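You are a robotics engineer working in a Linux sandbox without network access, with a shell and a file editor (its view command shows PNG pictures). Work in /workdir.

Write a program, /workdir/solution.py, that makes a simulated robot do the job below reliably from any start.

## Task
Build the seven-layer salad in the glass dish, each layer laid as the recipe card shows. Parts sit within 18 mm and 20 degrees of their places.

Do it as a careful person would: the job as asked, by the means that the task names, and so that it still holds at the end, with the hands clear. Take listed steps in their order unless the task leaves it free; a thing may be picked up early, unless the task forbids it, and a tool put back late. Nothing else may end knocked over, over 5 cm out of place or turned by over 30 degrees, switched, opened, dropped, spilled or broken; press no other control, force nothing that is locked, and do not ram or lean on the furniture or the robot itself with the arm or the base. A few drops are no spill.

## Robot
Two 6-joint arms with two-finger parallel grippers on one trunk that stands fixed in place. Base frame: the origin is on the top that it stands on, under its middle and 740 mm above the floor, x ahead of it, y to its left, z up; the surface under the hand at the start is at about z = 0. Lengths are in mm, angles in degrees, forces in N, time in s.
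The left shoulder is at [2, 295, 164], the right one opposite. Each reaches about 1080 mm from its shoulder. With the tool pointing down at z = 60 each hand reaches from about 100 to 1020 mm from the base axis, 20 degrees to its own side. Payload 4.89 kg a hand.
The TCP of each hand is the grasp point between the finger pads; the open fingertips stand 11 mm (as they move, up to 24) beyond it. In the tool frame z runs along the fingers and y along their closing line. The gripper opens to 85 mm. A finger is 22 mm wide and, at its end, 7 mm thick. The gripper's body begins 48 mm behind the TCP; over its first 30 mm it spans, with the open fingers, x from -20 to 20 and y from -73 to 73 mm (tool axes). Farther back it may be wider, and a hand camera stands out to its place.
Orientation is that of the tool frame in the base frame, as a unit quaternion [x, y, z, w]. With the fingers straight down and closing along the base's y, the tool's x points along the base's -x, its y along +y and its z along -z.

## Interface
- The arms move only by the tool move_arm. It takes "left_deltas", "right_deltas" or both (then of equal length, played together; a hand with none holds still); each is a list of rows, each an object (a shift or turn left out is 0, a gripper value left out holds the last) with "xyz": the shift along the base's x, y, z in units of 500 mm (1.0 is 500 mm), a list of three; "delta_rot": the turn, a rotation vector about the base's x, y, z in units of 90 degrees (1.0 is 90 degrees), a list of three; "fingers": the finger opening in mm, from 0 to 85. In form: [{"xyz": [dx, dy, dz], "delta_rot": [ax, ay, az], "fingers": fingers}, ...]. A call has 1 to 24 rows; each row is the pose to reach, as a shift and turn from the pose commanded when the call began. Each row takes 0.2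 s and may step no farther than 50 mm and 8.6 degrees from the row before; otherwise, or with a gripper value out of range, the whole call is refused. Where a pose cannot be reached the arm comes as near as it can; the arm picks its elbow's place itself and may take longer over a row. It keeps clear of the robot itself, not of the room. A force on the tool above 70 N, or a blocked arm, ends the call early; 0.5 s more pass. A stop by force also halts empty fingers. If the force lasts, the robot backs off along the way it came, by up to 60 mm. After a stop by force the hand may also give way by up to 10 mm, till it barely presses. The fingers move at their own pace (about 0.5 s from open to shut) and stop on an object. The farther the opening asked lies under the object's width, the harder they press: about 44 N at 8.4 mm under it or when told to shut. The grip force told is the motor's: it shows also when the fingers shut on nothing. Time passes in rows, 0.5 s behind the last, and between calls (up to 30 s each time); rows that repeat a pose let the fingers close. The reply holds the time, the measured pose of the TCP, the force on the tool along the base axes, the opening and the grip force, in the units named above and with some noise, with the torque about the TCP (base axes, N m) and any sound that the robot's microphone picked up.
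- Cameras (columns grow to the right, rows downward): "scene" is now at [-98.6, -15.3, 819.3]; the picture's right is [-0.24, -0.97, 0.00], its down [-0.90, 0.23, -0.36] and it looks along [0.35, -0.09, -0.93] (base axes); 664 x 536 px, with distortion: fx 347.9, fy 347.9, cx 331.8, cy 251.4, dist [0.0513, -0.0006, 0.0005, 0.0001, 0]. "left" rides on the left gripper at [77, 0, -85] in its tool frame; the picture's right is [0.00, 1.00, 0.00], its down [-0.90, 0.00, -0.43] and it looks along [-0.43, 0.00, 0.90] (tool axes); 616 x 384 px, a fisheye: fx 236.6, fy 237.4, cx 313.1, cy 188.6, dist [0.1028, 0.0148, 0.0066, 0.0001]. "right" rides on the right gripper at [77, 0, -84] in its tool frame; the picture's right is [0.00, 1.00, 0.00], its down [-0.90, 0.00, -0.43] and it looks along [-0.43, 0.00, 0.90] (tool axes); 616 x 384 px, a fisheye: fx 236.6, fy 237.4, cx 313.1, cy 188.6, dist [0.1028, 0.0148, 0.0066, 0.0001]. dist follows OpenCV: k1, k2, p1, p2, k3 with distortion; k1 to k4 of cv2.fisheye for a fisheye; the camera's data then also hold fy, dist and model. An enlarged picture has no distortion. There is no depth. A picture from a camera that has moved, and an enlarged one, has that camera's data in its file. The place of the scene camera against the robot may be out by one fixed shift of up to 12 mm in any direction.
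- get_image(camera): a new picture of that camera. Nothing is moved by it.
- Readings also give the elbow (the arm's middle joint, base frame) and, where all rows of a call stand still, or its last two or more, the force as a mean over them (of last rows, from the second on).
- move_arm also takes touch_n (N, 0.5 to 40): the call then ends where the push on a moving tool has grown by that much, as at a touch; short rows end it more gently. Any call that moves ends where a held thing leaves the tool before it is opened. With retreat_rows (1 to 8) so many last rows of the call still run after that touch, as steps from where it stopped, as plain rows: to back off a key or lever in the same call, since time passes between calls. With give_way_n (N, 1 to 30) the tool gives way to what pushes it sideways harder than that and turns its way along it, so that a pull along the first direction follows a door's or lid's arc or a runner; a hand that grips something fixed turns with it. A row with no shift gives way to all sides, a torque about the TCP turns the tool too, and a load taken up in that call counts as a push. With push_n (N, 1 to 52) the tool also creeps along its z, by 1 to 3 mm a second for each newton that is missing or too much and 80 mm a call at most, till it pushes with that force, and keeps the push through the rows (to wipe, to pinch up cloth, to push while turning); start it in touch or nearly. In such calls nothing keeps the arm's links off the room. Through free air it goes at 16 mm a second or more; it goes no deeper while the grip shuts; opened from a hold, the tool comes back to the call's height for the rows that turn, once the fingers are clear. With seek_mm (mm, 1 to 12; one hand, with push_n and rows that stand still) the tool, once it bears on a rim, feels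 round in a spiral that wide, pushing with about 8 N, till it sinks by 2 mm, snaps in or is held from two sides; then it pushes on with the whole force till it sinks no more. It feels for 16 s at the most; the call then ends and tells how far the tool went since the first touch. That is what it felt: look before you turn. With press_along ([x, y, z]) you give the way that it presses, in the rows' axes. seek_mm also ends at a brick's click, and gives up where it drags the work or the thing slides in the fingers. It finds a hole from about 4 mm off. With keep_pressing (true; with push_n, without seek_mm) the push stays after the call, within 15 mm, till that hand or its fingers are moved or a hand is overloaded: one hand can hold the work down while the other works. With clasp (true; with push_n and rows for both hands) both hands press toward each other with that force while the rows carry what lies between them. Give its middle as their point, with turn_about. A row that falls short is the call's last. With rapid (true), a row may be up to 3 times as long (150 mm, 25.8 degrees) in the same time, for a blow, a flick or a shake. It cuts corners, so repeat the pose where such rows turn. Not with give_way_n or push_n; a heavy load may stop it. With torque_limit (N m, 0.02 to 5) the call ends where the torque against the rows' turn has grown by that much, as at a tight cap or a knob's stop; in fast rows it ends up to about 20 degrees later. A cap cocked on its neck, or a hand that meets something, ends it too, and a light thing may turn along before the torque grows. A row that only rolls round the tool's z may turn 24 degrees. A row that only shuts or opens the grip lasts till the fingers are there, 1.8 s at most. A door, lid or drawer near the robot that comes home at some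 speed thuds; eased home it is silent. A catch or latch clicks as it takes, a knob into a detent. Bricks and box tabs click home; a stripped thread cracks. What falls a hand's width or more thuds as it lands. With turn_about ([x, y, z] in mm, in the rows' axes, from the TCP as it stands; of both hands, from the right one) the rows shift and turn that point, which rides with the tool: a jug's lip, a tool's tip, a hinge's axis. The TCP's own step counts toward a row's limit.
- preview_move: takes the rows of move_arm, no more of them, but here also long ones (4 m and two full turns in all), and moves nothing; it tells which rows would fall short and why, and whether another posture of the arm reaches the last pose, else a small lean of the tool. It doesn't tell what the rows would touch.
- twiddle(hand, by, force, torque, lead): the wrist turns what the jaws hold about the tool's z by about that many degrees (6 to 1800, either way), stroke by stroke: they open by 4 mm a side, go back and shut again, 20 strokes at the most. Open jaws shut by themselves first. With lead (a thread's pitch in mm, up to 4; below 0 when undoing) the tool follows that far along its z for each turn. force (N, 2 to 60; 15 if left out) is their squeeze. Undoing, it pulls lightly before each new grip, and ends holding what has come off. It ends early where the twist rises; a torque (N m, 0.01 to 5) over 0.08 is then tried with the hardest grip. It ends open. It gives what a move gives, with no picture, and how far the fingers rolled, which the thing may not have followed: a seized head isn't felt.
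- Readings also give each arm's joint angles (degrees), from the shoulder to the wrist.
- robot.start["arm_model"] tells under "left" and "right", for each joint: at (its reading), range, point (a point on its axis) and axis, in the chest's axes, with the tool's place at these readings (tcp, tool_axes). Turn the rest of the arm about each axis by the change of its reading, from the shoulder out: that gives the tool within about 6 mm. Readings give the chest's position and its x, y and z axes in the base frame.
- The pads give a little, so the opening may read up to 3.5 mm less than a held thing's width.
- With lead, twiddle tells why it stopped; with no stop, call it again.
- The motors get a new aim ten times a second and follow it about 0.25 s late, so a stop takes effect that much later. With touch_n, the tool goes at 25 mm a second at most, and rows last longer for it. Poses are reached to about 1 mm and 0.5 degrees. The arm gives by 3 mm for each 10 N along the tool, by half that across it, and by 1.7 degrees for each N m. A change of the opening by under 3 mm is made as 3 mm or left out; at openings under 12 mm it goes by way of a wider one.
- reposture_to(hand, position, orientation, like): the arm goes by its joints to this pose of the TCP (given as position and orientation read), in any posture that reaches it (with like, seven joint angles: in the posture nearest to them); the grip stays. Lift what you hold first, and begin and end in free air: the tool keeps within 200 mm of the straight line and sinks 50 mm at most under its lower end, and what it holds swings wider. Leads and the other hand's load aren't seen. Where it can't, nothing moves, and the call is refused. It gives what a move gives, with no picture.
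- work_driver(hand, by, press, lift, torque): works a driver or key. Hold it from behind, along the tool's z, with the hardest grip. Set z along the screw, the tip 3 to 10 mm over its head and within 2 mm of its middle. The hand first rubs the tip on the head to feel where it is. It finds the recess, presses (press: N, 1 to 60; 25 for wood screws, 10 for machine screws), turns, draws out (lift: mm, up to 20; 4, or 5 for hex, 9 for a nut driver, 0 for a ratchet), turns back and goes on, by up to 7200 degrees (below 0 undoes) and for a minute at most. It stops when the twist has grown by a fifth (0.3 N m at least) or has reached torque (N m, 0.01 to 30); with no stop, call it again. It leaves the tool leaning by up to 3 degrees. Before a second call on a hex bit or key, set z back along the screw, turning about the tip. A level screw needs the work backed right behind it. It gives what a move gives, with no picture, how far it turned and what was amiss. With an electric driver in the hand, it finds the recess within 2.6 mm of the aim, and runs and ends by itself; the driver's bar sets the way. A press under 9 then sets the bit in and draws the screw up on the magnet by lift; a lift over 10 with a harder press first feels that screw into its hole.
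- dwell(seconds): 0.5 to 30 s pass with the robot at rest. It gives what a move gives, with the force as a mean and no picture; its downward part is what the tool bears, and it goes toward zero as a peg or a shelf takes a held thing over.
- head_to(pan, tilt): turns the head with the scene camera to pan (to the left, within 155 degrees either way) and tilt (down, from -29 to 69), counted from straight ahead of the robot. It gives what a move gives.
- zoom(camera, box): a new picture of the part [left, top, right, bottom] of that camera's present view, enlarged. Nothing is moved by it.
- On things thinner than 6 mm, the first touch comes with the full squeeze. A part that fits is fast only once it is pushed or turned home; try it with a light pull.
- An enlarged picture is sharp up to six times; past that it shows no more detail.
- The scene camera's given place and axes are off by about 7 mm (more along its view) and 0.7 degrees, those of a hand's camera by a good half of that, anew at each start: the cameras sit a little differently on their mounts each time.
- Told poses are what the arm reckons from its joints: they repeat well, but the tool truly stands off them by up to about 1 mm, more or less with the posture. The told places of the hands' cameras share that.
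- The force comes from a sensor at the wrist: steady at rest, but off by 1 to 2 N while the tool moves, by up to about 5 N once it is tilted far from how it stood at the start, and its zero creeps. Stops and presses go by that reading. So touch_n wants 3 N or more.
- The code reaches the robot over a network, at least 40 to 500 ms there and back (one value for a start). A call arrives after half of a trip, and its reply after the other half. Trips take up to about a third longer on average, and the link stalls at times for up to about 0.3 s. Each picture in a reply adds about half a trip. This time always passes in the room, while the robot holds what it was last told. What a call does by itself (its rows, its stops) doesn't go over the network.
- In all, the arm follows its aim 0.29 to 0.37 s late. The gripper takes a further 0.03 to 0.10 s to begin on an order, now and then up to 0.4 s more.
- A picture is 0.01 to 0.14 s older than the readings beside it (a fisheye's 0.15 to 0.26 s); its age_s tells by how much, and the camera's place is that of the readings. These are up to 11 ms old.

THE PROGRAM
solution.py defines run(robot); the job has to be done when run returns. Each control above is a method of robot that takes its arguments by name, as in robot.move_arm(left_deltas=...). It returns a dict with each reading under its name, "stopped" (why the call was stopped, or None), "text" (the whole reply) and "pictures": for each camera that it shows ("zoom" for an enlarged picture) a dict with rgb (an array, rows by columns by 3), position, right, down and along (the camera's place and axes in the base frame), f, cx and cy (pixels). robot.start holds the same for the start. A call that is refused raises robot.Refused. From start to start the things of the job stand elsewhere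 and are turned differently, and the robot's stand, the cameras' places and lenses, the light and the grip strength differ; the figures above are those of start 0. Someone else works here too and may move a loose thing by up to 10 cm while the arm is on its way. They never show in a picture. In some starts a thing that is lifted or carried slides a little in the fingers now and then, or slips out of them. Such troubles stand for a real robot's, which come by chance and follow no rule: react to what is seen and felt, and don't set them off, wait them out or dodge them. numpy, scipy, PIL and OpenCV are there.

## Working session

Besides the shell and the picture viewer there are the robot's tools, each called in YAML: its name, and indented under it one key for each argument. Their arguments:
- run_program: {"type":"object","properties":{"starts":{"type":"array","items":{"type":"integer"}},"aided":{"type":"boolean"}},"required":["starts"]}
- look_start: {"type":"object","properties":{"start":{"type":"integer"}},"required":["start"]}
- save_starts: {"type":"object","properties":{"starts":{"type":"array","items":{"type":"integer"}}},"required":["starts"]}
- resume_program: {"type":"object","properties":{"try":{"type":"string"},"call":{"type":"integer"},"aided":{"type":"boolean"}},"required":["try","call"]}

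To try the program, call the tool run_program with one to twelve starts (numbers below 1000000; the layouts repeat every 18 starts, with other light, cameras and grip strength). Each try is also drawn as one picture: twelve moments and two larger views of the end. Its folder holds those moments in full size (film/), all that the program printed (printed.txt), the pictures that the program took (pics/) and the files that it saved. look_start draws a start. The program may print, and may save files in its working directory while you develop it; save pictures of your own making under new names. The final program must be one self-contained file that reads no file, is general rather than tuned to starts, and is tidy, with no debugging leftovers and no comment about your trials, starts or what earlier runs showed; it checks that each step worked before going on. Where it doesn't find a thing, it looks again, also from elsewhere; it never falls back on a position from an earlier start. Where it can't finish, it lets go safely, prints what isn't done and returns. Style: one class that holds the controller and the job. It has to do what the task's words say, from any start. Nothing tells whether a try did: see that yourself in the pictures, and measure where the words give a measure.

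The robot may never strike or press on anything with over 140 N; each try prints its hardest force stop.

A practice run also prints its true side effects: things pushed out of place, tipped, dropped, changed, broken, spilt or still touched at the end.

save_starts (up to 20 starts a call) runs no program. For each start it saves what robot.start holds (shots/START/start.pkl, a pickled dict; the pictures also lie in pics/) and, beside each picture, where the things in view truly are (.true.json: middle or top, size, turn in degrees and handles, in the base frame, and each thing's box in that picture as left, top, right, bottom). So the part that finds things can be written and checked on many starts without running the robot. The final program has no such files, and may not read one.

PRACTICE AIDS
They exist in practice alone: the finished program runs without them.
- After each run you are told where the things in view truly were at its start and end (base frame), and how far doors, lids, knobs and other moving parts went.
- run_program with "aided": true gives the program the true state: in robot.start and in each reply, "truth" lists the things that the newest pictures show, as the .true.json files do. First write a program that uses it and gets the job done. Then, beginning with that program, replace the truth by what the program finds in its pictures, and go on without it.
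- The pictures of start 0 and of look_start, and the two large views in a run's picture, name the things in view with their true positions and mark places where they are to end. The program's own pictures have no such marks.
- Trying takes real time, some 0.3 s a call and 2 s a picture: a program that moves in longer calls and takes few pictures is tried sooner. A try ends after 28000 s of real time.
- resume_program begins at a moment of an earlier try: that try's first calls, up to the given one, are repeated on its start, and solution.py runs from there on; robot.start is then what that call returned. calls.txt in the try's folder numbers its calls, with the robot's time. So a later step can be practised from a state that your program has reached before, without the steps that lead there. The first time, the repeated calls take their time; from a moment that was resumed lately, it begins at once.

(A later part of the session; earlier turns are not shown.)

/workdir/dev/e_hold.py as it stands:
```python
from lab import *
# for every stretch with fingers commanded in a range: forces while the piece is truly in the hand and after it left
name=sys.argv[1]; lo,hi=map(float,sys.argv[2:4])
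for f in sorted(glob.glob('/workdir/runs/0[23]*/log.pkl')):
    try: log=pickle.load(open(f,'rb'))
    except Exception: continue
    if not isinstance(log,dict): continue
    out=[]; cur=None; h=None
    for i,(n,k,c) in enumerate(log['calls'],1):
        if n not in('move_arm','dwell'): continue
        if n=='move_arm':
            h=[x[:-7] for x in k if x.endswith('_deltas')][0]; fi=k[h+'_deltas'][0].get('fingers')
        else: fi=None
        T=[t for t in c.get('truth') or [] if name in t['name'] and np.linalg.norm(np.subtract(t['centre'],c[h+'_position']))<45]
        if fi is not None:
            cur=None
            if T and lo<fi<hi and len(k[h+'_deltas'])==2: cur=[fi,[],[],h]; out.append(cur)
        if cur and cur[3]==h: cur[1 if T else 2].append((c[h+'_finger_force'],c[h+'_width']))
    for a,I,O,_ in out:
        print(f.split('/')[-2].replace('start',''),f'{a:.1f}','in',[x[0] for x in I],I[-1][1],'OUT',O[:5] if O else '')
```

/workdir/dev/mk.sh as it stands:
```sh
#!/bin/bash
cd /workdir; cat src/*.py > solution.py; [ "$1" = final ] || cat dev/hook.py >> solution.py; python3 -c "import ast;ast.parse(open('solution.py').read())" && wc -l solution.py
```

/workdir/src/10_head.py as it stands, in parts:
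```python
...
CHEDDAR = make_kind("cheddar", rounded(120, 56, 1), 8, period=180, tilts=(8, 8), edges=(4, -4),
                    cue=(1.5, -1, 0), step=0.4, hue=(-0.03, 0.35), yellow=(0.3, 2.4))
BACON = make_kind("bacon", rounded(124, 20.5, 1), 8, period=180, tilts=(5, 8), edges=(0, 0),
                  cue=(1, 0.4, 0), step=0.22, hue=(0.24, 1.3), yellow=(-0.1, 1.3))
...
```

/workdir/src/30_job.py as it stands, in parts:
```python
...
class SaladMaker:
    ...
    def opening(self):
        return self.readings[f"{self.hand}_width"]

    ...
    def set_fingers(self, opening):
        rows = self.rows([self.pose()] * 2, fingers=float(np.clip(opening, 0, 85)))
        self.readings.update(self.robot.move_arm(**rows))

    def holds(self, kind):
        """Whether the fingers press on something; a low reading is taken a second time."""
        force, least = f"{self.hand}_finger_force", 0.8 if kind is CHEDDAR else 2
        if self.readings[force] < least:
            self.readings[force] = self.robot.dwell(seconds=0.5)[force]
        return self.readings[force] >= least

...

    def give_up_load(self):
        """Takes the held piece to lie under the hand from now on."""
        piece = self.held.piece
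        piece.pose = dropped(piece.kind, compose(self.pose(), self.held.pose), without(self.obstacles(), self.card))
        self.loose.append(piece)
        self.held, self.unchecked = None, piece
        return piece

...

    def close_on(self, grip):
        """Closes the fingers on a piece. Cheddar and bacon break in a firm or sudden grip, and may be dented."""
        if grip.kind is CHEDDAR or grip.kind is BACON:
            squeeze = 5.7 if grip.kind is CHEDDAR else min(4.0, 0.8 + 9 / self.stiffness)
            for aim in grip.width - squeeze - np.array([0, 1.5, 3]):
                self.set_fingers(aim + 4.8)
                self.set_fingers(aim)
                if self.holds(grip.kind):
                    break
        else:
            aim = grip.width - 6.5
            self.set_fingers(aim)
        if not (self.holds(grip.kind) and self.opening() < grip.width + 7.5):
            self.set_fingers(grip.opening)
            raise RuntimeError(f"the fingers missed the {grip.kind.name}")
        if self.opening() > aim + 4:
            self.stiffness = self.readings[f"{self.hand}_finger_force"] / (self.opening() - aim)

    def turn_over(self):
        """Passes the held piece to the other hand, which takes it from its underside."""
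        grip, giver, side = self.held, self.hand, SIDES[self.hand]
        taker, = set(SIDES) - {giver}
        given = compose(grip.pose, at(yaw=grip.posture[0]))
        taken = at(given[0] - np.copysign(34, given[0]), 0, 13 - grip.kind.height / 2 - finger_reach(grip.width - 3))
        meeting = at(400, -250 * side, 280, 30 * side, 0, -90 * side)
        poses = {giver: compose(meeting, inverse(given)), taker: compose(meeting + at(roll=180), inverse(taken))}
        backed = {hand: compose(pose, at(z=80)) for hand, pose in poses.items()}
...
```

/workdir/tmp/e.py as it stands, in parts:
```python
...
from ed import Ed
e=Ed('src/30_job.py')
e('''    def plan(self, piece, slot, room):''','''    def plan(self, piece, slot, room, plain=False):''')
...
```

```bash
cd /workdir/dev; cat e_slip.py; grep -h "slipped out" ../runs/0[23]*/printed.txt | sort | uniq -c; for f in ../runs/0[23]*/printed.txt; do s=$(grep "slipped out" $f | awk '{print $3}' | tr '\n' ' '); [ -n "$s" ] && echo $(basename $(dirname $f)) $s; done
```

```text
from lab import *
import re
for f in sorted(glob.glob('/workdir/runs/*/trace.txt')):
    L=open(f).read().split('\n')
    for i,l in enumerate(L):
        m=re.search(r"the ([a-z ]+) slipped out",l)
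        if not m or 'SETBACK' not in l: continue
        call=int(l.split()[0]); t=int(l.split()[1])
        g=[x for x in L[:i] if ' fingers ' in x]
        tg=(call-int(g[-1].split()[0]),t-int(g[-1].split()[1])) if g else None
        nxt=[x for x in L[i+1:i+8] if 'STRAY' in x or ' laid ' in x or 'inspect ' in x]
        print(f.split('/')[-2],call,m[1],tg,re.sub(r'\s+',' ',nxt[0])[:110] if nxt else '')
      1 Setback: the bacon slipped out.
      1 Setback: the cauliflower slipped out.
      6 Setback: the celery slipped out.
     11 Setback: the cheddar slipped out.
      4 Setback: the lettuce slipped out.
      5 Setback: the onion slipped out.
      1 Setback: the pea pod slipped out.
020_start1034 celery
020_start1035 celery
020_start1037 onion cheddar cheddar cheddar
020_start1040 cheddar
020_start1043 lettuce
024_start1046 cheddar
024_start1047 cheddar
024_start1048 celery
024_start1049 cauliflower
024_start1050 cheddar cheddar
024_start1053 lettuce onion
025_start1048 celery
028_start1055 celery pea
028_start1062 onion cheddar
028_start1063 lettuce
028_start1067 cheddar
029_start1048 celery
030_start1069 bacon
030_start1071 onion
030_start1077 lettuce
032_start1080 onion
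032_start1084 cheddar
```

```bash
cd /workdir; cp -r src tmp/src_032; python3 - <<'EOF'
p='src/30_job.py'; s=open(p).read()
a=s.index('    def holds(self, kind):'); b=s.index('    def give_up_load')
s=s[:a]+'''    def presses(self, least):
        """Whether the fingers press with that force; the reading is noisy, so a low one is taken again."""
        force = f"{self.hand}_finger_force"
        for _ in range(2):
            if self.readings[force] < least:
                self.readings[force] = self.robot.dwell(seconds=0.5)[force]
        return self.readings[force] >= least

    def check_load(self):
        if self.held and not self.presses(0.45):
            raise RuntimeError(f"the {self.give_up_load().kind.name} slipped out")

'''+s[b:]
a=s.index('    def close_on(self, grip):'); b=s.index('    def turn_over')
s=s[:a]+'''    def close_on(self, grip):
        """Closes the fingers on a piece, and tighter where it is dented. Cheddar and bacon break in a firm grip."""
        gentle = min(4.0, 0.8 + 9 / self.stiffness)
        squeeze, least = (5.7, 1.3) if grip.kind is CHEDDAR else (gentle if grip.kind is BACON else 6.5, 2)
        for aim in grip.width - squeeze - np.array([0, 1.5, 3]):
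            if grip.kind is BACON:  # from nearby, the fingers meet it slowly
                self.set_fingers(aim + 4.8)
            self.set_fingers(aim)
            if self.opening() < grip.width + 7.5 and self.presses(least):
                break
            self.set_fingers(grip.opening)
        else:
            raise RuntimeError(f"the fingers missed the {grip.kind.name}")
        if self.opening() > aim + 4:
            self.stiffness = self.readings[f"{self.hand}_finger_force"] / (self.opening() - aim)

'''+s[b:]
open(p,'w').write(s)
EOF
grep -n "holds(" src/*.py dev/hook.py; dev/mk.sh; cd dev; python3 e_hold.py bacon 8 19.9 | cut -c1-200 | tail -50
```

```text
1460 solution.py
028_1064 17.8 in [9.5, 9.4, 10.0, 9.3, 9.7, 9.9, 9.3] 20.0 OUT 
028_1064 17.8 in [9.8, 9.8, 10.0, 10.0, 9.9, 9.6, 10.2] 20.0 OUT 
028_1065 18.1 in [9.9, 9.7, 10.3, 10.3, 10.1, 9.9, 9.7] 20.1 OUT 
028_1065 18.1 in [7.8, 8.2, 7.4, 7.3, 7.4, 7.8, 7.4] 20.1 OUT 
028_1066 16.5 in [10.5, 10.6, 10.2, 10.0, 10.0, 10.3, 10.5] 20.0 OUT 
028_1066 16.5 in [10.6, 10.5, 11.2, 10.9, 10.3, 10.7, 11.1] 20.0 OUT 
028_1067 17.2 in [10.3, 10.3, 10.4, 11.0, 10.7, 10.9, 10.5] 19.9 OUT 
028_1067 17.2 in [9.7, 9.3, 8.6, 9.3, 9.6, 9.4, 9.7] 19.9 OUT 
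029_1048 16.5 in [8.9, 9.8, 9.2, 9.0, 8.9, 8.5, 8.9] 20.0 OUT 
029_1048 16.5 in [8.3, 8.7, 8.2, 8.9, 7.8, 8.6, 8.4] 20.0 OUT 
031_1069 18.4 in [9.2, 8.9, 8.8, 8.9, 9.2, 8.8, 9.6] 20.1 OUT 
031_1069 18.4 in [7.0, 7.1, 7.6, 9.2, 8.8, 9.2, 9.1] 18.4 OUT 
031_1069 18.4 in [0.7, 0.1] 19.0 OUT 
031_1069 18.4 in [0.1, 0.0] 18.4 OUT 
031_1069 18.4 in [0.0, 0.3] 18.4 OUT 
031_1069 18.4 in [0.5, 0.3] 18.4 OUT 
031_1069 18.4 in [0.1, 0.1] 18.7 OUT 
031_1069 18.4 in [0.5, 0.4] 18.4 OUT 
031_1069 18.4 in [0.1, 0.1] 18.7 OUT 
031_1069 18.4 in [0.1, 0.1] 18.7 OUT 
031_1069 18.4 in [0.0, 0.1] 18.7 OUT 
031_1069 18.4 in [0.5, 0.2] 18.4 OUT 
031_1069 18.4 in [1.2, 0.6] 18.4 OUT 
031_1069 18.4 in [0.0, 0.0] 18.4 OUT 
031_1069 18.4 in [0.1, 0.0] 18.7 OUT 
032_1069 18.4 in [9.4, 9.5, 9.4, 9.1, 9.5, 9.5, 9.7] 20.1 OUT 
032_1069 18.4 in [7.0, 7.3, 7.3, 7.2, 7.3, 7.7, 7.2] 20.1 OUT 
032_1079 17.6 in [8.4, 8.7, 9.0, 8.3, 8.7, 8.5, 8.6] 19.9 OUT 
032_1079 17.6 in [7.9, 8.0, 8.9, 7.5, 7.7, 7.7] 20.3 OUT 
032_1079 17.6 in [9.9, 10.0, 10.0, 9.9, 10.5, 10.0, 10.1] 19.9 OUT 
032_1080 17.2 in [10.3, 10.3, 10.5, 10.8, 10.6, 10.7, 10.6] 20.1 OUT 
032_1080 17.2 in [8.6, 8.5, 9.9, 8.8, 8.8, 8.8, 9.4] 20.1 OUT 
032_1081 17.6 in [9.2, 9.6, 9.7, 9.6, 9.3, 9.6, 9.0] 20.0 OUT 
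032_1081 17.6 in [8.5, 9.5, 9.2, 9.1, 9.1, 9.3, 8.6] 20.0 OUT 
032_1082 16.5 in [11.8, 12.2, 12.3, 12.3, 12.4, 12.2, 12.0] 19.5 OUT 
032_1082 16.5 in [12.0, 12.3, 11.8, 11.6, 12.2, 12.2, 11.7] 19.5 OUT 
032_1083 18.0 in [6.8, 7.1, 6.1, 6.9, 7.1, 6.9, 6.4] 20.0 OUT 
032_1083 18.0 in [7.2, 7.7, 9.5, 10.1, 9.9, 9.7, 10.5] 20.0 OUT 
032_1085 16.7 in [11.0, 11.2, 10.8, 10.2, 10.4, 11.2, 10.6] 19.9 OUT 
032_1085 16.7 in [10.0, 9.7, 9.7, 9.8, 10.0, 9.9, 9.8] 19.9 OUT 
032_1087 17.5 in [8.5, 8.3, 8.8, 8.8, 8.5, 8.6, 8.2] 20.5 OUT 
032_1087 17.5 in [7.4, 7.5, 7.8, 7.3, 7.3, 7.6, 7.6] 19.8 OUT 
032_1097 17.9 in [6.4, 6.3, 7.1, 6.4, 7.2, 6.7, 6.7] 20.0 OUT 
032_1097 17.9 in [9.0, 9.5, 8.8, 9.2, 8.9, 8.1, 9.0] 20.0 OUT 
032_1097 17.9 in [8.3, 7.9, 7.6, 8.0, 8.0, 8.3, 8.2] 20.0 OUT 
032_1105 17.3 in [9.2, 9.1, 9.0, 9.0, 8.6, 9.3, 8.8] 19.9 OUT 
032_1105 17.3 in [9.2, 8.6, 8.7, 9.0, 8.9, 9.2, 8.6] 19.9 OUT 
032_1115 16.7 in [11.0, 10.3, 10.9, 10.8, 10.8, 10.5, 10.7] 20.0 OUT 
032_1115 16.7 in [9.0, 9.6, 9.2, 9.6, 9.3, 9.4] 20.0 OUT 
032_1115 16.7 in [10.7, 10.2, 10.4, 10.2, 10.7, 10.7, 9.7] 20.0 OUT 
```

```bash
cd /workdir; python3 - <<'EOF'
p='src/30_job.py'; s=open(p).read()
a=s.index('    def close_on(self, grip):'); b=s.index('    def turn_over')
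s=s[:a]+'''    def close_on(self, grip):
        """Closes the fingers on a piece, and tighter where it is dented. Cheddar and bacon break in a firm grip."""
        gentle = min(4.0, 0.8 + 9 / self.stiffness)
        squeeze, least = (5.7, 1.3) if grip.kind is CHEDDAR else (gentle if grip.kind is BACON else 6.5, 2)
        for aim in grip.width - squeeze - np.array([0, 1.5, 3]):
            self.set_fingers(aim + 4.8 if grip.kind is BACON else grip.opening)  # bacon is met slowly, from nearby
            self.set_fingers(aim)
            if self.presses(least):
                break
        if not (self.presses(least) and self.opening() < grip.width + 7.5):
            self.set_fingers(grip.opening)
            raise RuntimeError(f"the fingers missed the {grip.kind.name}")
        if self.opening() > aim + 4:
            self.stiffness = self.readings[f"{self.hand}_finger_force"] / (self.opening() - aim)

'''+s[b:]
open(p,'w').write(s)
EOF
dev/mk.sh; awk 'length>120' src/*.py
```

```text
1459 solution.py
```

run_program:
  starts: [1084,1086,1088,1089,1090,1091,1092,1093,1094,1095,1096,1098]
  aided: true

```text
start 1084: the program ran to its end; ended at 663 s after 485 calls; force stops 0; side effects: none; picture: runs/033_start1084/film.png
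truly, at the start (base frame, mm): glass dish middle [174.0, -84.0, 40.0], turned 1.0 degrees; iceberg slab middle [355.0, 306.0, 21.0], turned 147.0 degrees; cauliflower slice middle [313.0, 80.0, 18.0], turned 156.0 degrees; cauliflower slice middle [198.0, 82.0, 18.0], turned -52.0 degrees; onion slice middle [373.0, -252.0, 17.0], turned -122.0 degrees; onion slice middle [247.0, -214.0, 13.0], turned -18.0 degrees; celery stick middle [253.0, 235.0, 18.0], turned -81.0 degrees; celery stick middle [200.0, 220.0, 18.0], turned -79.0 degrees; pea pod middle [191.0, -349.0, 18.0], turned -97.0 degrees; pea pod middle [218.0, -429.0, 18.0], turned 20.0 degrees; pea pod middle [238.0, -504.0, 18.0], turned 63.0 degrees; cheddar slice middle [352.0, -377.0, 16.0], turned -118.0 degrees; bacon rasher middle [269.0, -410.0, 16.0], turned -90.0 degrees; bacon rasher middle [76.0, 209.0, 4.0], turned 110.0 degrees; recipe card middle [537.0, -70.0, 133.0], turned -86.0 degrees; prep board middle [252.0, 187.0, 6.0], turned -80.0 degrees
truly, at the end (base frame, mm): glass dish middle [174.0, -84.0, 40.0], turned 1.0 degrees; iceberg slab middle [175.0, -85.0, 16.0], turned -179.0 degrees; cauliflower slice middle [139.0, -85.0, 32.0], turned 0.0 degrees; cauliflower slice middle [211.0, -83.0, 32.0], turned 0.0 degrees; onion slice middle [137.0, -85.0, 42.0], turned 23.0 degrees; celery stick middle [175.0, -102.0, 53.0], turned 1.0 degrees; celery stick middle [175.0, -67.0, 53.0], turned 1.0 degrees; pea pod middle [132.0, -85.0, 64.0], turned 1.0 degrees; pea pod middle [216.0, -83.0, 64.0], turned 1.0 degrees; pea pod middle [174.0, -84.0, 64.0], turned 2.0 degrees; cheddar slice middle [174.0, -85.0, 74.0], turned -179.0 degrees; bacon rasher middle [174.0, -66.0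, 82.0], turned -179.0 degrees; bacon rasher middle [175.0, -102.0, 82.0], turned -179.0 degrees

start 1086: the program ran to its end; ended at 580 s after 494 calls; force stops 0; side effects: none; picture: runs/033_start1086/film.png
truly, at the start (base frame, mm): glass dish middle [234.0, -50.0, 40.0], turned -97.0 degrees; iceberg slab middle [354.0, 334.0, 22.0], turned -99.0 degrees; cauliflower slice middle [348.0, 199.0, 18.0], turned 170.0 degrees; cauliflower slice middle [202.0, 158.0, 18.0], turned -134.0 degrees; onion slice middle [374.0, -225.0, 17.0], turned 128.0 degrees; onion slice middle [177.0, -251.0, 17.0], turned -56.0 degrees; celery stick middle [283.0, 287.0, 18.0], turned -100.0 degrees; celery stick middle [189.0, 296.0, 18.0], turned -133.0 degrees; pea pod middle [372.0, -295.0, 18.0], turned -96.0 degrees; pea pod middle [198.0, -351.0, 18.0], turned -87.0 degrees; pea pod middle [243.0, -450.0, 18.0], turned 82.0 degrees; cheddar slice middle [373.0, -410.0, 16.0], turned 78.0 degrees; bacon rasher middle [287.0, -272.0, 16.0], turned 88.0 degrees; bacon rasher middle [80.0, 142.0, 10.0], turned -171.0 degrees; recipe card middle [539.0, -17.0, 133.0], turned -90.0 degrees; prep board middle [271.0, -310.0, 6.0], turned -89.0 degrees
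truly, at the end (base frame, mm): glass dish middle [234.0, -50.0, 40.0], turned -97.0 degrees; iceberg slab middle [233.0, -50.0, 16.0], turned -97.0 degrees; cauliflower slice middle [230.0, -84.0, 32.0], turned -98.0 degrees; cauliflower slice middle [237.0, -15.0, 32.0], turned -98.0 degrees; onion slice middle [230.0, -85.0, 42.0], turned 121.0 degrees; onion slice middle [237.0, -14.0, 42.0], turned -63.0 degrees; celery stick middle [253.0, -50.0, 53.0], turned -97.0 degrees; celery stick middle [216.0, -48.0, 53.0], turned -97.0 degrees; pea pod middle [238.0, -8.0, 64.0], turned -97.0 degrees; pea pod middle [229.0, -92.0, 64.0], turned -97.0 degrees; pea pod middle [232.0, -50.0, 64.0], turned -97.0 degrees; cheddar slice middle [232.0, -50.0, 74.0], turned 83.0 degrees; bacon rasher middle [252.0, -53.0, 82.0], turned 83.0 degrees; bacon rasher middle [216.0, -49.0, 82.0], turned -98.0 degrees
Setback: the fingers missed the celery.

start 1088: the program ran to its end; ended at 658 s after 529 calls; force stops 0; side effects: none; picture: runs/033_start1088/film.png
truly, at the start (base frame, mm): glass dish middle [261.0, 15.0, 40.0], turned -160.0 degrees; iceberg slab middle [409.0, 354.0, 22.0], turned -109.0 degrees; cauliflower slice middle [421.0, 138.0, 18.0], turned 78.0 degrees; cauliflower slice middle [264.0, 154.0, 18.0], turned -97.0 degrees; onion slice middle [425.0, -132.0, 17.0], turned 32.0 degrees; onion slice middle [272.0, -112.0, 14.0], turned 93.0 degrees; celery stick middle [328.0, 318.0, 18.0], turned -91.0 degrees; celery stick middle [272.0, 419.0, 17.0], turned -80.0 degrees; pea pod middle [327.0, -197.0, 18.0], turned 55.0 degrees; pea pod middle [246.0, -300.0, 18.0], turned -88.0 degrees; pea pod middle [237.0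, -370.0, 18.0], turned 110.0 degrees; cheddar slice middle [436.0, -323.0, 16.0], turned 28.0 degrees; bacon rasher middle [325.0, -305.0, 16.0], turned -89.0 degrees; bacon rasher middle [131.0, 202.0, 4.0], turned -150.0 degrees; recipe card middle [590.0, 39.0, 133.0], turned -93.0 degrees; prep board middle [319.0, 270.0, 6.0], turned -90.0 degrees
truly, at the end (base frame, mm): glass dish middle [261.0, 15.0, 40.0], turned -160.0 degrees; iceberg slab middle [261.0, 15.0, 16.0], turned -160.0 degrees; cauliflower slice middle [294.0, 28.0, 32.0], turned 18.0 degrees; cauliflower slice middle [229.0, 3.0, 32.0], turned 19.0 degrees; onion slice middle [294.0, 27.0, 42.0], turned 52.0 degrees; onion slice middle [228.0, 4.0, 42.0], turned 82.0 degrees; celery stick middle [266.0, -4.0, 53.0], turned -160.0 degrees; celery stick middle [254.0, 32.0, 53.0], turned -161.0 degrees; pea pod middle [222.0, 2.0, 64.0], turned 20.0 degrees; pea pod middle [299.0, 28.0, 64.0], turned 19.0 degrees; pea pod middle [260.0, 15.0, 64.0], turned 20.0 degrees; cheddar slice middle [260.0, 13.0, 74.0], turned 20.0 degrees; bacon rasher middle [254.0, 33.0, 82.0], turned -160.0 degrees; bacon rasher middle [267.0, -1.0, 82.0], turned -160.0 degrees
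Setback: the lettuce slipped out.
Setback: the celery is no longer where it was seen.
Setback: the pea pod slipped out.

start 1089: the program ran to its end; ended at 664 s after 481 calls; force stops 0; side effects: none; picture: runs/033_start1089/film.png
truly, at the start (base frame, mm): glass dish middle [200.0, 17.0, 40.0], turned -3.0 degrees; iceberg slab middle [386.0, 435.0, 22.0], turned 21.0 degrees; cauliflower slice middle [339.0, 280.0, 18.0], turned -114.0 degrees; cauliflower slice middle [395.0, 178.0, 15.0], turned -9.0 degrees; onion slice middle [305.0, -114.0, 17.0], turned 22.0 degrees; onion slice middle [211.0, -115.0, 17.0], turned 123.0 degrees; celery stick middle [278.0, 368.0, 18.0], turned -91.0 degrees; celery stick middle [223.0, 362.0, 18.0], turned -89.0 degrees; pea pod middle [199.0, -223.0, 18.0], turned -91.0 degrees; pea pod middle [203.0, -277.0, 18.0], turned -83.0 degrees; pea pod middle [212.0, -351.0, 18.0], turned 34.0 degrees; cheddar slice middle [387.0, -341.0, 16.0], turned 35.0 degrees; bacon rasher middle [282.0, -276.0, 16.0], turned -84.0 degrees; bacon rasher middle [5.0, 193.0, 4.0], turned -103.0 degrees; recipe card middle [558.0, 99.0, 133.0], turned -90.0 degrees; prep board middle [269.0, 320.0, 6.0], turned -90.0 degrees
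truly, at the end (base frame, mm): glass dish middle [200.0, 17.0, 40.0], turned -3.0 degrees; iceberg slab middle [200.0, 17.0, 16.0], turned -4.0 degrees; cauliflower slice middle [164.0, 20.0, 32.0], turned -5.0 degrees; cauliflower slice middle [238.0, 16.0, 32.0], turned -5.0 degrees; onion slice middle [164.0, 20.0, 42.0], turned 18.0 degrees; onion slice middle [236.0, 16.0, 42.0], turned 119.0 degrees; celery stick middle [202.0, 36.0, 53.0], turned -3.0 degrees; celery stick middle [200.0, 0.0, 53.0], turned -3.0 degrees; pea pod middle [159.0, 20.0, 64.0], turned -4.0 degrees; pea pod middle [242.0, 15.0, 64.0], turned -4.0 degrees; pea pod middle [201.0, 18.0, 64.0], turned -4.0 degrees; cheddar slice middle [200.0, 17.0, 74.0], turned -4.0 degrees; bacon rasher middle [201.0, 36.0, 82.0], turned -3.0 degrees; bacon rasher middle [199.0, 0.0, 82.0], turned 176.0 degrees
Setback: the cauliflower is no longer where it was seen.

start 1090: the program ran to its end; ended at 656 s after 455 calls; force stops 0; side effects: none; picture: runs/033_start1090/film.png
truly, at the start (base frame, mm): glass dish middle [293.0, 21.0, 40.0], turned -92.0 degrees; iceberg slab middle [428.0, 328.0, 22.0], turned 175.0 degrees; cauliflower slice middle [386.0, 178.0, 18.0], turned -70.0 degrees; cauliflower slice middle [303.0, 184.0, 18.0], turned -86.0 degrees; onion slice middle [347.0, -177.0, 17.0], turned -4.0 degrees; onion slice middle [398.0, -256.0, 17.0], turned 23.0 degrees; celery stick middle [328.0, 318.0, 18.0], turned -91.0 degrees; celery stick middle [273.0, 312.0, 18.0], turned -89.0 degrees; pea pod middle [276.0, -187.0, 18.0], turned 5.0 degrees; pea pod middle [239.0, -295.0, 18.0], turned -87.0 degrees; pea pod middle [263.0, -363.0,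 18.0], turned 173.0 degrees; cheddar slice middle [399.0, -395.0, 16.0], turned -67.0 degrees; bacon rasher middle [318.0, -299.0, 16.0], turned -88.0 degrees; bacon rasher middle [164.0, 134.0, 4.0], turned -100.0 degrees; recipe card middle [549.0, -62.0, 133.0], turned -89.0 degrees; prep board middle [319.0, 270.0, 6.0], turned -90.0 degrees
truly, at the end (base frame, mm): glass dish middle [293.0, 21.0, 40.0], turned -92.0 degrees; iceberg slab middle [294.0, 21.0, 16.0], turned 88.0 degrees; cauliflower slice middle [293.0, -14.0, 32.0], turned -94.0 degrees; cauliflower slice middle [295.0, 57.0, 32.0], turned -93.0 degrees; onion slice middle [295.0, 57.0, 42.0], turned -6.0 degrees; onion slice middle [292.0, -15.0, 42.0], turned 61.0 degrees; celery stick middle [276.0, 23.0, 53.0], turned -93.0 degrees; celery stick middle [311.0, 20.0, 53.0], turned -92.0 degrees; pea pod middle [294.0, 64.0, 64.0], turned -92.0 degrees; pea pod middle [290.0, -18.0, 64.0], turned -92.0 degrees; pea pod middle [294.0, 22.0, 64.0], turned -92.0 degrees; cheddar slice middle [294.0, 19.0, 74.0], turned -92.0 degrees; bacon rasher middle [311.0, 20.0, 82.0], turned -92.0 degrees; bacon rasher middle [276.0, 22.0, 82.0], turned -92.0 degrees

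start 1091: the program ran to its end; ended at 603 s after 494 calls; force stops 0; side effects: none; picture: runs/033_start1091/film.png
truly, at the start (base frame, mm): glass dish middle [251.0, -81.0, 40.0], turned -26.0 degrees; iceberg slab middle [438.0, 242.0, 22.0], turned -28.0 degrees; cauliflower slice middle [402.0, 107.0, 18.0], turned -20.0 degrees; cauliflower slice middle [267.0, 78.0, 18.0], turned -125.0 degrees; onion slice middle [366.0, -250.0, 17.0], turned -46.0 degrees; onion slice middle [227.0, -253.0, 17.0], turned 58.0 degrees; celery stick middle [328.0, 218.0, 18.0], turned -91.0 degrees; celery stick middle [235.0, 225.0, 18.0], turned -61.0 degrees; pea pod middle [244.0, -323.0, 18.0], turned -98.0 degrees; pea pod middle [328.0, -479.0, 18.0], turned 108.0 degrees; pea pod middle [253.0, -375.0, 18.0], turned -126.0 degrees; cheddar slice middle [396.0, -387.0, 16.0], turned -93.0 degrees; bacon rasher middle [322.0, -385.0, 16.0], turned -91.0 degrees; bacon rasher middle [146.0, 239.0, 4.0], turned -106.0 degrees; recipe card middle [595.0, -50.0, 133.0], turned -91.0 degrees; prep board middle [319.0, 170.0, 6.0], turned -90.0 degrees
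truly, at the end (base frame, mm): glass dish middle [251.0, -81.0, 40.0], turned -26.0 degrees; iceberg slab middle [252.0, -82.0, 16.0], turned -25.0 degrees; cauliflower slice middle [284.0, -97.0, 32.0], turned -26.0 degrees; onion slice middle [219.0, -66.0, 42.0], turned 32.0 degrees; celery stick middle [244.0, -98.0, 53.0], turned -26.0 degrees; celery stick middle [260.0, -64.0, 53.0], turned -26.0 degrees; pea pod middle [289.0, -98.0, 64.0], turned -26.0 degrees; pea pod middle [214.0, -62.0, 64.0], turned -26.0 degrees; pea pod middle [251.0, -81.0, 64.0], turned -26.0 degrees; cheddar slice middle [251.0, -81.0, 74.0], turned 154.0 degrees; bacon rasher middle [260.0, -65.0, 82.0], turned -26.0 degrees; bacon rasher middle [244.0, -98.0, 82.0], turned -26.0 degrees
Setback: stopped in row 4 (right hand): the held thing left the tool; the commanded pose is now the measured one.

start 1092: the program ran to its end; ended at 628 s after 487 calls; force stops 0; side effects: none; picture: runs/033_start1092/film.png
truly, at the start (base frame, mm): glass dish middle [251.0, -84.0, 40.0], turned 8.0 degrees; iceberg slab middle [431.0, 208.0, 22.0], turned 167.0 degrees; cauliflower slice middle [350.0, 75.0, 18.0], turned 86.0 degrees; cauliflower slice middle [255.0, 50.0, 18.0], turned 59.0 degrees; onion slice middle [432.0, -233.0, 17.0], turned 64.0 degrees; onion slice middle [300.0, -225.0, 17.0], turned -102.0 degrees; celery stick middle [320.0, 318.0, 17.0], turned 100.0 degrees; celery stick middle [273.0, 212.0, 18.0], turned -89.0 degrees; pea pod middle [246.0, -346.0, 18.0], turned -96.0 degrees; pea pod middle [246.0, -400.0, 18.0], turned -88.0 degrees; pea pod middle [322.0, -426.0, 18.0], turned 176.0 degrees; cheddar slice middle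 [442.0, -390.0, 15.0], turned -33.0 degrees; bacon rasher middle [337.0, -305.0, 16.0], turned -1.0 degrees; bacon rasher middle [91.0, 154.0, 4.0], turned 58.0 degrees; recipe card middle [586.0, -71.0, 133.0], turned -89.0 degrees; prep board middle [319.0, 170.0, 6.0], turned -90.0 degrees
truly, at the end (base frame, mm): glass dish middle [251.0, -84.0, 40.0], turned 8.0 degrees; iceberg slab middle [251.0, -84.0, 16.0], turned -172.0 degrees; cauliflower slice middle [216.0, -89.0, 32.0], turned 7.0 degrees; onion slice middle [216.0, -89.0, 42.0], turned -93.0 degrees; celery stick middle [251.0, -66.0, 53.0], turned -172.0 degrees; celery stick middle [256.0, -102.0, 53.0], turned -172.0 degrees; pea pod middle [211.0, -91.0, 64.0], turned 8.0 degrees; pea pod middle [252.0, -86.0, 64.0], turned 7.0 degrees; pea pod middle [293.0, -79.0, 64.0], turned 8.0 degrees; cheddar slice middle [252.0, -82.0, 74.0], turned 8.0 degrees; bacon rasher middle [249.0, -67.0, 82.0], turned 8.0 degrees; bacon rasher middle [254.0, -101.0, 82.0], turned 8.0 degrees
Setback: the cheddar slipped out.

start 1093: the program ran to its end; ended at 657 s after 567 calls; force stops 0; side effects: none; picture: runs/033_start1093/film.png
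truly, at the start (base frame, mm): glass dish middle [346.0, -66.0, 40.0], turned -88.0 degrees; iceberg slab middle [415.0, 313.0, 22.0], turned 9.0 degrees; cauliflower slice middle [404.0, 116.0, 18.0], turned 74.0 degrees; cauliflower slice middle [285.0, 125.0, 18.0], turned 9.0 degrees; onion slice middle [405.0, -234.0, 17.0], turned 174.0 degrees; onion slice middle [225.0, -276.0, 17.0], turned -21.0 degrees; celery stick middle [318.0, 242.0, 18.0], turned -85.0 degrees; celery stick middle [264.0, 231.0, 18.0], turned -83.0 degrees; pea pod middle [259.0, -367.0, 18.0], turned 38.0 degrees; pea pod middle [281.0, -523.0, 6.0], turned -85.0 degrees; pea pod middle [367.0, -499.0, 18.0], turned -97.0 degrees; cheddar slice middle [437.0, -389.0, 16.0], turned -129.0 degrees; bacon rasher middle [325.0, -405.0, 16.0], turned -89.0 degrees; bacon rasher middle [170.0, 304.0, 13.0], turned -153.0 degrees; recipe card middle [565.0, -85.0, 133.0], turned -93.0 degrees; prep board middle [319.0, -360.0, 6.0], turned -90.0 degrees
truly, at the end (base frame, mm): glass dish middle [346.0, -66.0, 40.0], turned -88.0 degrees; iceberg slab middle [346.0, -67.0, 16.0], turned 92.0 degrees; cauliflower slice middle [347.0, -102.0, 32.0], turned -89.0 degrees; cauliflower slice middle [345.0, -30.0, 32.0], turned -89.0 degrees; onion slice middle [346.0, -103.0, 42.0], turned 176.0 degrees; onion slice middle [343.0, -31.0, 42.0], turned -19.0 degrees; celery stick middle [328.0, -66.0, 53.0], turned -88.0 degrees; celery stick middle [364.0, -65.0, 53.0], turned -88.0 degrees; pea pod middle [348.0, -109.0, 64.0], turned -88.0 degrees; pea pod middle [345.0, -68.0, 64.0], turned -88.0 degrees; pea pod middle [344.0, -25.0, 64.0], turned -88.0 degrees; cheddar slice middle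 [346.0, -67.0, 74.0], turned -88.0 degrees; bacon rasher middle [328.0, -67.0, 82.0], turned -88.0 degrees; bacon rasher middle [364.0, -66.0, 82.0], turned -88.0 degrees
Setback: the right arm fell short.
Setback: the fingers missed the bacon.

start 1094: the program ran to its end; ended at 598 s after 511 calls; force stops 0; side effects: none; picture: runs/033_start1094/film.png
truly, at the start (base frame, mm): glass dish middle [237.0, -38.0, 40.0], turned -86.0 degrees; iceberg slab middle [392.0, 275.0, 21.0], turned 26.0 degrees; cauliflower slice middle [335.0, 128.0, 18.0], turned -70.0 degrees; cauliflower slice middle [241.0, 135.0, 18.0], turned 48.0 degrees; onion slice middle [339.0, -187.0, 17.0], turned -163.0 degrees; onion slice middle [175.0, -216.0, 17.0], turned -177.0 degrees; celery stick middle [183.0, 304.0, 18.0], turned 91.0 degrees; celery stick middle [223.0, 262.0, 18.0], turned -89.0 degrees; pea pod middle [181.0, -284.0, 18.0], turned -75.0 degrees; pea pod middle [196.0, -350.0, 18.0], turned -88.0 degrees; pea pod middle [226.0, -432.0, 18.0], turned -167.0 degrees; cheddar slice middle [352.0, -313.0, 16.0], turned 72.0 degrees; bacon rasher middle [275.0, -355.0, 16.0], turned -89.0 degrees; bacon rasher middle [-33.0, 135.0, 4.0], turned 118.0 degrees; recipe card middle [519.0, -58.0, 133.0], turned -90.0 degrees; prep board middle [269.0, -310.0, 6.0], turned -90.0 degrees
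truly, at the end (base frame, mm): glass dish middle [237.0, -38.0, 40.0], turned -86.0 degrees; iceberg slab middle [236.0, -39.0, 16.0], turned 94.0 degrees; cauliflower slice middle [234.0, -3.0, 32.0], turned -87.0 degrees; cauliflower slice middle [239.0, -75.0, 32.0], turned -87.0 degrees; onion slice middle [234.0, -2.0, 42.0], turned -173.0 degrees; celery stick middle [255.0, -38.0, 53.0], turned 94.0 degrees; celery stick middle [219.0, -41.0, 53.0], turned -87.0 degrees; pea pod middle [233.0, 5.0, 64.0], turned -86.0 degrees; pea pod middle [239.0, -80.0, 64.0], turned -86.0 degrees; pea pod middle [236.0, -38.0, 64.0], turned -86.0 degrees; cheddar slice middle [236.0, -40.0, 74.0], turned 94.0 degrees; bacon rasher middle [254.0, -36.0, 82.0], turned -85.0 degrees; bacon rasher middle [219.0, -41.0, 82.0], turned 95.0 degrees

start 1095: the program ran to its end; ended at 721 s after 523 calls; force stops 0; side effects: none; picture: runs/033_start1095/film.png
truly, at the start (base frame, mm): glass dish middle [260.0, -48.0, 40.0], turned 0.0 degrees; iceberg slab middle [388.0, 312.0, 21.0], turned -12.0 degrees; cauliflower slice middle [301.0, 83.0, 18.0], turned 48.0 degrees; cauliflower slice middle [391.0, 192.0, 15.0], turned -129.0 degrees; onion slice middle [338.0, -193.0, 17.0], turned -116.0 degrees; onion slice middle [245.0, -239.0, 17.0], turned 9.0 degrees; celery stick middle [230.0, 348.0, 6.0], turned 1.0 degrees; celery stick middle [219.0, 233.0, 18.0], turned -89.0 degrees; pea pod middle [202.0, -310.0, 18.0], turned -90.0 degrees; pea pod middle [208.0, -364.0, 18.0], turned -82.0 degrees; pea pod middle [204.0, -429.0, 18.0], turned -50.0 degrees; cheddar slice middle [361.0, -353.0, 16.0], turned -85.0 degrees; bacon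 rasher middle [292.0, -429.0, 16.0], turned 104.0 degrees; bacon rasher middle [124.0, 245.0, 12.0], turned -18.0 degrees; recipe card middle [547.0, -31.0, 133.0], turned -89.0 degrees
truly, at the end (base frame, mm): glass dish middle [260.0, -48.0, 40.0], turned 0.0 degrees; iceberg slab middle [260.0, -49.0, 16.0], turned -1.0 degrees; cauliflower slice middle [224.0, -48.0, 32.0], turned -2.0 degrees; cauliflower slice middle [296.0, -49.0, 32.0], turned -2.0 degrees; onion slice middle [223.0, -49.0, 42.0], turned 8.0 degrees; celery stick middle [261.0, -66.0, 53.0], turned -1.0 degrees; celery stick middle [261.0, -30.0, 53.0], turned -1.0 degrees; pea pod middle [218.0, -47.0, 64.0], turned -1.0 degrees; pea pod middle [302.0, -49.0, 64.0], turned -1.0 degrees; pea pod middle [260.0, -48.0, 64.0], turned -1.0 degrees; cheddar slice middle [260.0, -48.0, 74.0], turned -1.0 degrees; bacon rasher middle [260.0, -30.0, 82.0], turned 179.0 degrees; bacon rasher middle [261.0, -66.0, 82.0], turned -1.0 degrees
Setback: the fingers missed the celery.

start 1096: the program ran to its end; ended at 552 s after 466 calls; force stops 0; side effects: none; picture: runs/033_start1096/film.png
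truly, at the start (base frame, mm): glass dish middle [236.0, -106.0, 40.0], turned -88.0 degrees; iceberg slab middle [401.0, 215.0, 22.0], turned -89.0 degrees; cauliflower slice middle [376.0, 45.0, 18.0], turned -169.0 degrees; cauliflower slice middle [267.0, 78.0, 18.0], turned -125.0 degrees; onion slice middle [356.0, -236.0, 17.0], turned 88.0 degrees; onion slice middle [275.0, -276.0, 17.0], turned 56.0 degrees; celery stick middle [328.0, 218.0, 18.0], turned -91.0 degrees; celery stick middle [273.0, 212.0, 18.0], turned -89.0 degrees; pea pod middle [260.0, -343.0, 18.0], turned 102.0 degrees; pea pod middle [323.0, -527.0, 6.0], turned 83.0 degrees; pea pod middle [226.0, -474.0, 18.0], turned 83.0 degrees; cheddar slice middle [441.0, -480.0, 15.0], turned 1.0 degrees; bacon rasher middle [325.0, -405.0, 16.0], turned -89.0 degrees; bacon rasher middle [120.0, 204.0, 4.0], turned 150.0 degrees; recipe card middle [566.0, -32.0, 133.0], turned -87.0 degrees; prep board middle [319.0, 170.0, 6.0], turned -90.0 degrees
truly, at the end (base frame, mm): glass dish middle [236.0, -106.0, 40.0], turned -88.0 degrees; iceberg slab middle [236.0, -107.0, 16.0], turned -89.0 degrees; cauliflower slice middle [237.0, -142.0, 32.0], turned -89.0 degrees; onion slice middle [234.0, -71.0, 42.0], turned 89.0 degrees; onion slice middle [235.0, -145.0, 42.0], turned 58.0 degrees; celery stick middle [218.0, -107.0, 53.0], turned -88.0 degrees; celery stick middle [254.0, -107.0, 53.0], turned -88.0 degrees; pea pod middle [236.0, -64.0, 64.0], turned -89.0 degrees; pea pod middle [238.0, -148.0, 64.0], turned -88.0 degrees; pea pod middle [237.0, -106.0, 64.0], turned -89.0 degrees; cheddar slice middle [237.0, -106.0, 74.0], turned -88.0 degrees; bacon rasher middle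 [255.0, -106.0, 82.0], turned -89.0 degrees; bacon rasher middle [219.0, -106.0, 82.0], turned 91.0 degrees
Setback: the onion slipped out.
Setback: the pea pod is no longer where it was seen.

start 1098: the program ran to its end; ended at 568 s after 468 calls; force stops 0; side effects: none; picture: runs/033_start1098/film.png
truly, at the start (base frame, mm): glass dish middle [295.0, -99.0, 40.0], turned 160.0 degrees; iceberg slab middle [421.0, 281.0, 22.0], turned -70.0 degrees; cauliflower slice middle [370.0, 52.0, 18.0], turned 67.0 degrees; cauliflower slice middle [271.0, 56.0, 18.0], turned -111.0 degrees; onion slice middle [422.0, -232.0, 17.0], turned 1.0 degrees; onion slice middle [261.0, -249.0, 17.0], turned 60.0 degrees; celery stick middle [315.0, 193.0, 18.0], turned -91.0 degrees; celery stick middle [274.0, 277.0, 18.0], turned -89.0 degrees; pea pod middle [401.0, -441.0, 18.0], turned 177.0 degrees; pea pod middle [236.0, -374.0, 18.0], turned -57.0 degrees; pea pod middle [244.0, -458.0, 18.0], turned -80.0 degrees; cheddar slice middle [416.0, -329.0, 16.0], turned 160.0 degrees; bacon rasher middle [323.0, -410.0, 16.0], turned -89.0 degrees; bacon rasher middle [167.0, 154.0, 12.0], turned -172.0 degrees; recipe card middle [587.0, -51.0, 133.0], turned -94.0 degrees; prep board middle [318.0, -365.0, 6.0], turned -90.0 degrees
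truly, at the end (base frame, mm): glass dish middle [295.0, -99.0, 40.0], turned 160.0 degrees; iceberg slab middle [296.0, -99.0, 16.0], turned -20.0 degrees; cauliflower slice middle [330.0, -111.0, 32.0], turned -21.0 degrees; cauliflower slice middle [262.0, -87.0, 32.0], turned -21.0 degrees; onion slice middle [330.0, -110.0, 42.0], turned 32.0 degrees; onion slice middle [262.0, -86.0, 42.0], turned 40.0 degrees; celery stick middle [290.0, -116.0, 53.0], turned -19.0 degrees; celery stick middle [301.0, -82.0, 53.0], turned -20.0 degrees; pea pod middle [257.0, -84.0, 64.0], turned -20.0 degrees; pea pod middle [335.0, -113.0, 64.0], turned -20.0 degrees; pea pod middle [296.0, -100.0, 64.0], turned -20.0 degrees; cheddar slice middle [294.0, -99.0, 74.0], turned 160.0 degrees; bacon rasher middle [301.0, -82.0, 82.0], turned -21.0 degrees; bacon rasher middle [289.0, -116.0, 82.0], turned 160.0 degrees
Setback: the pea pod is no longer where it was seen.
Setback: the left arm fell short.
```

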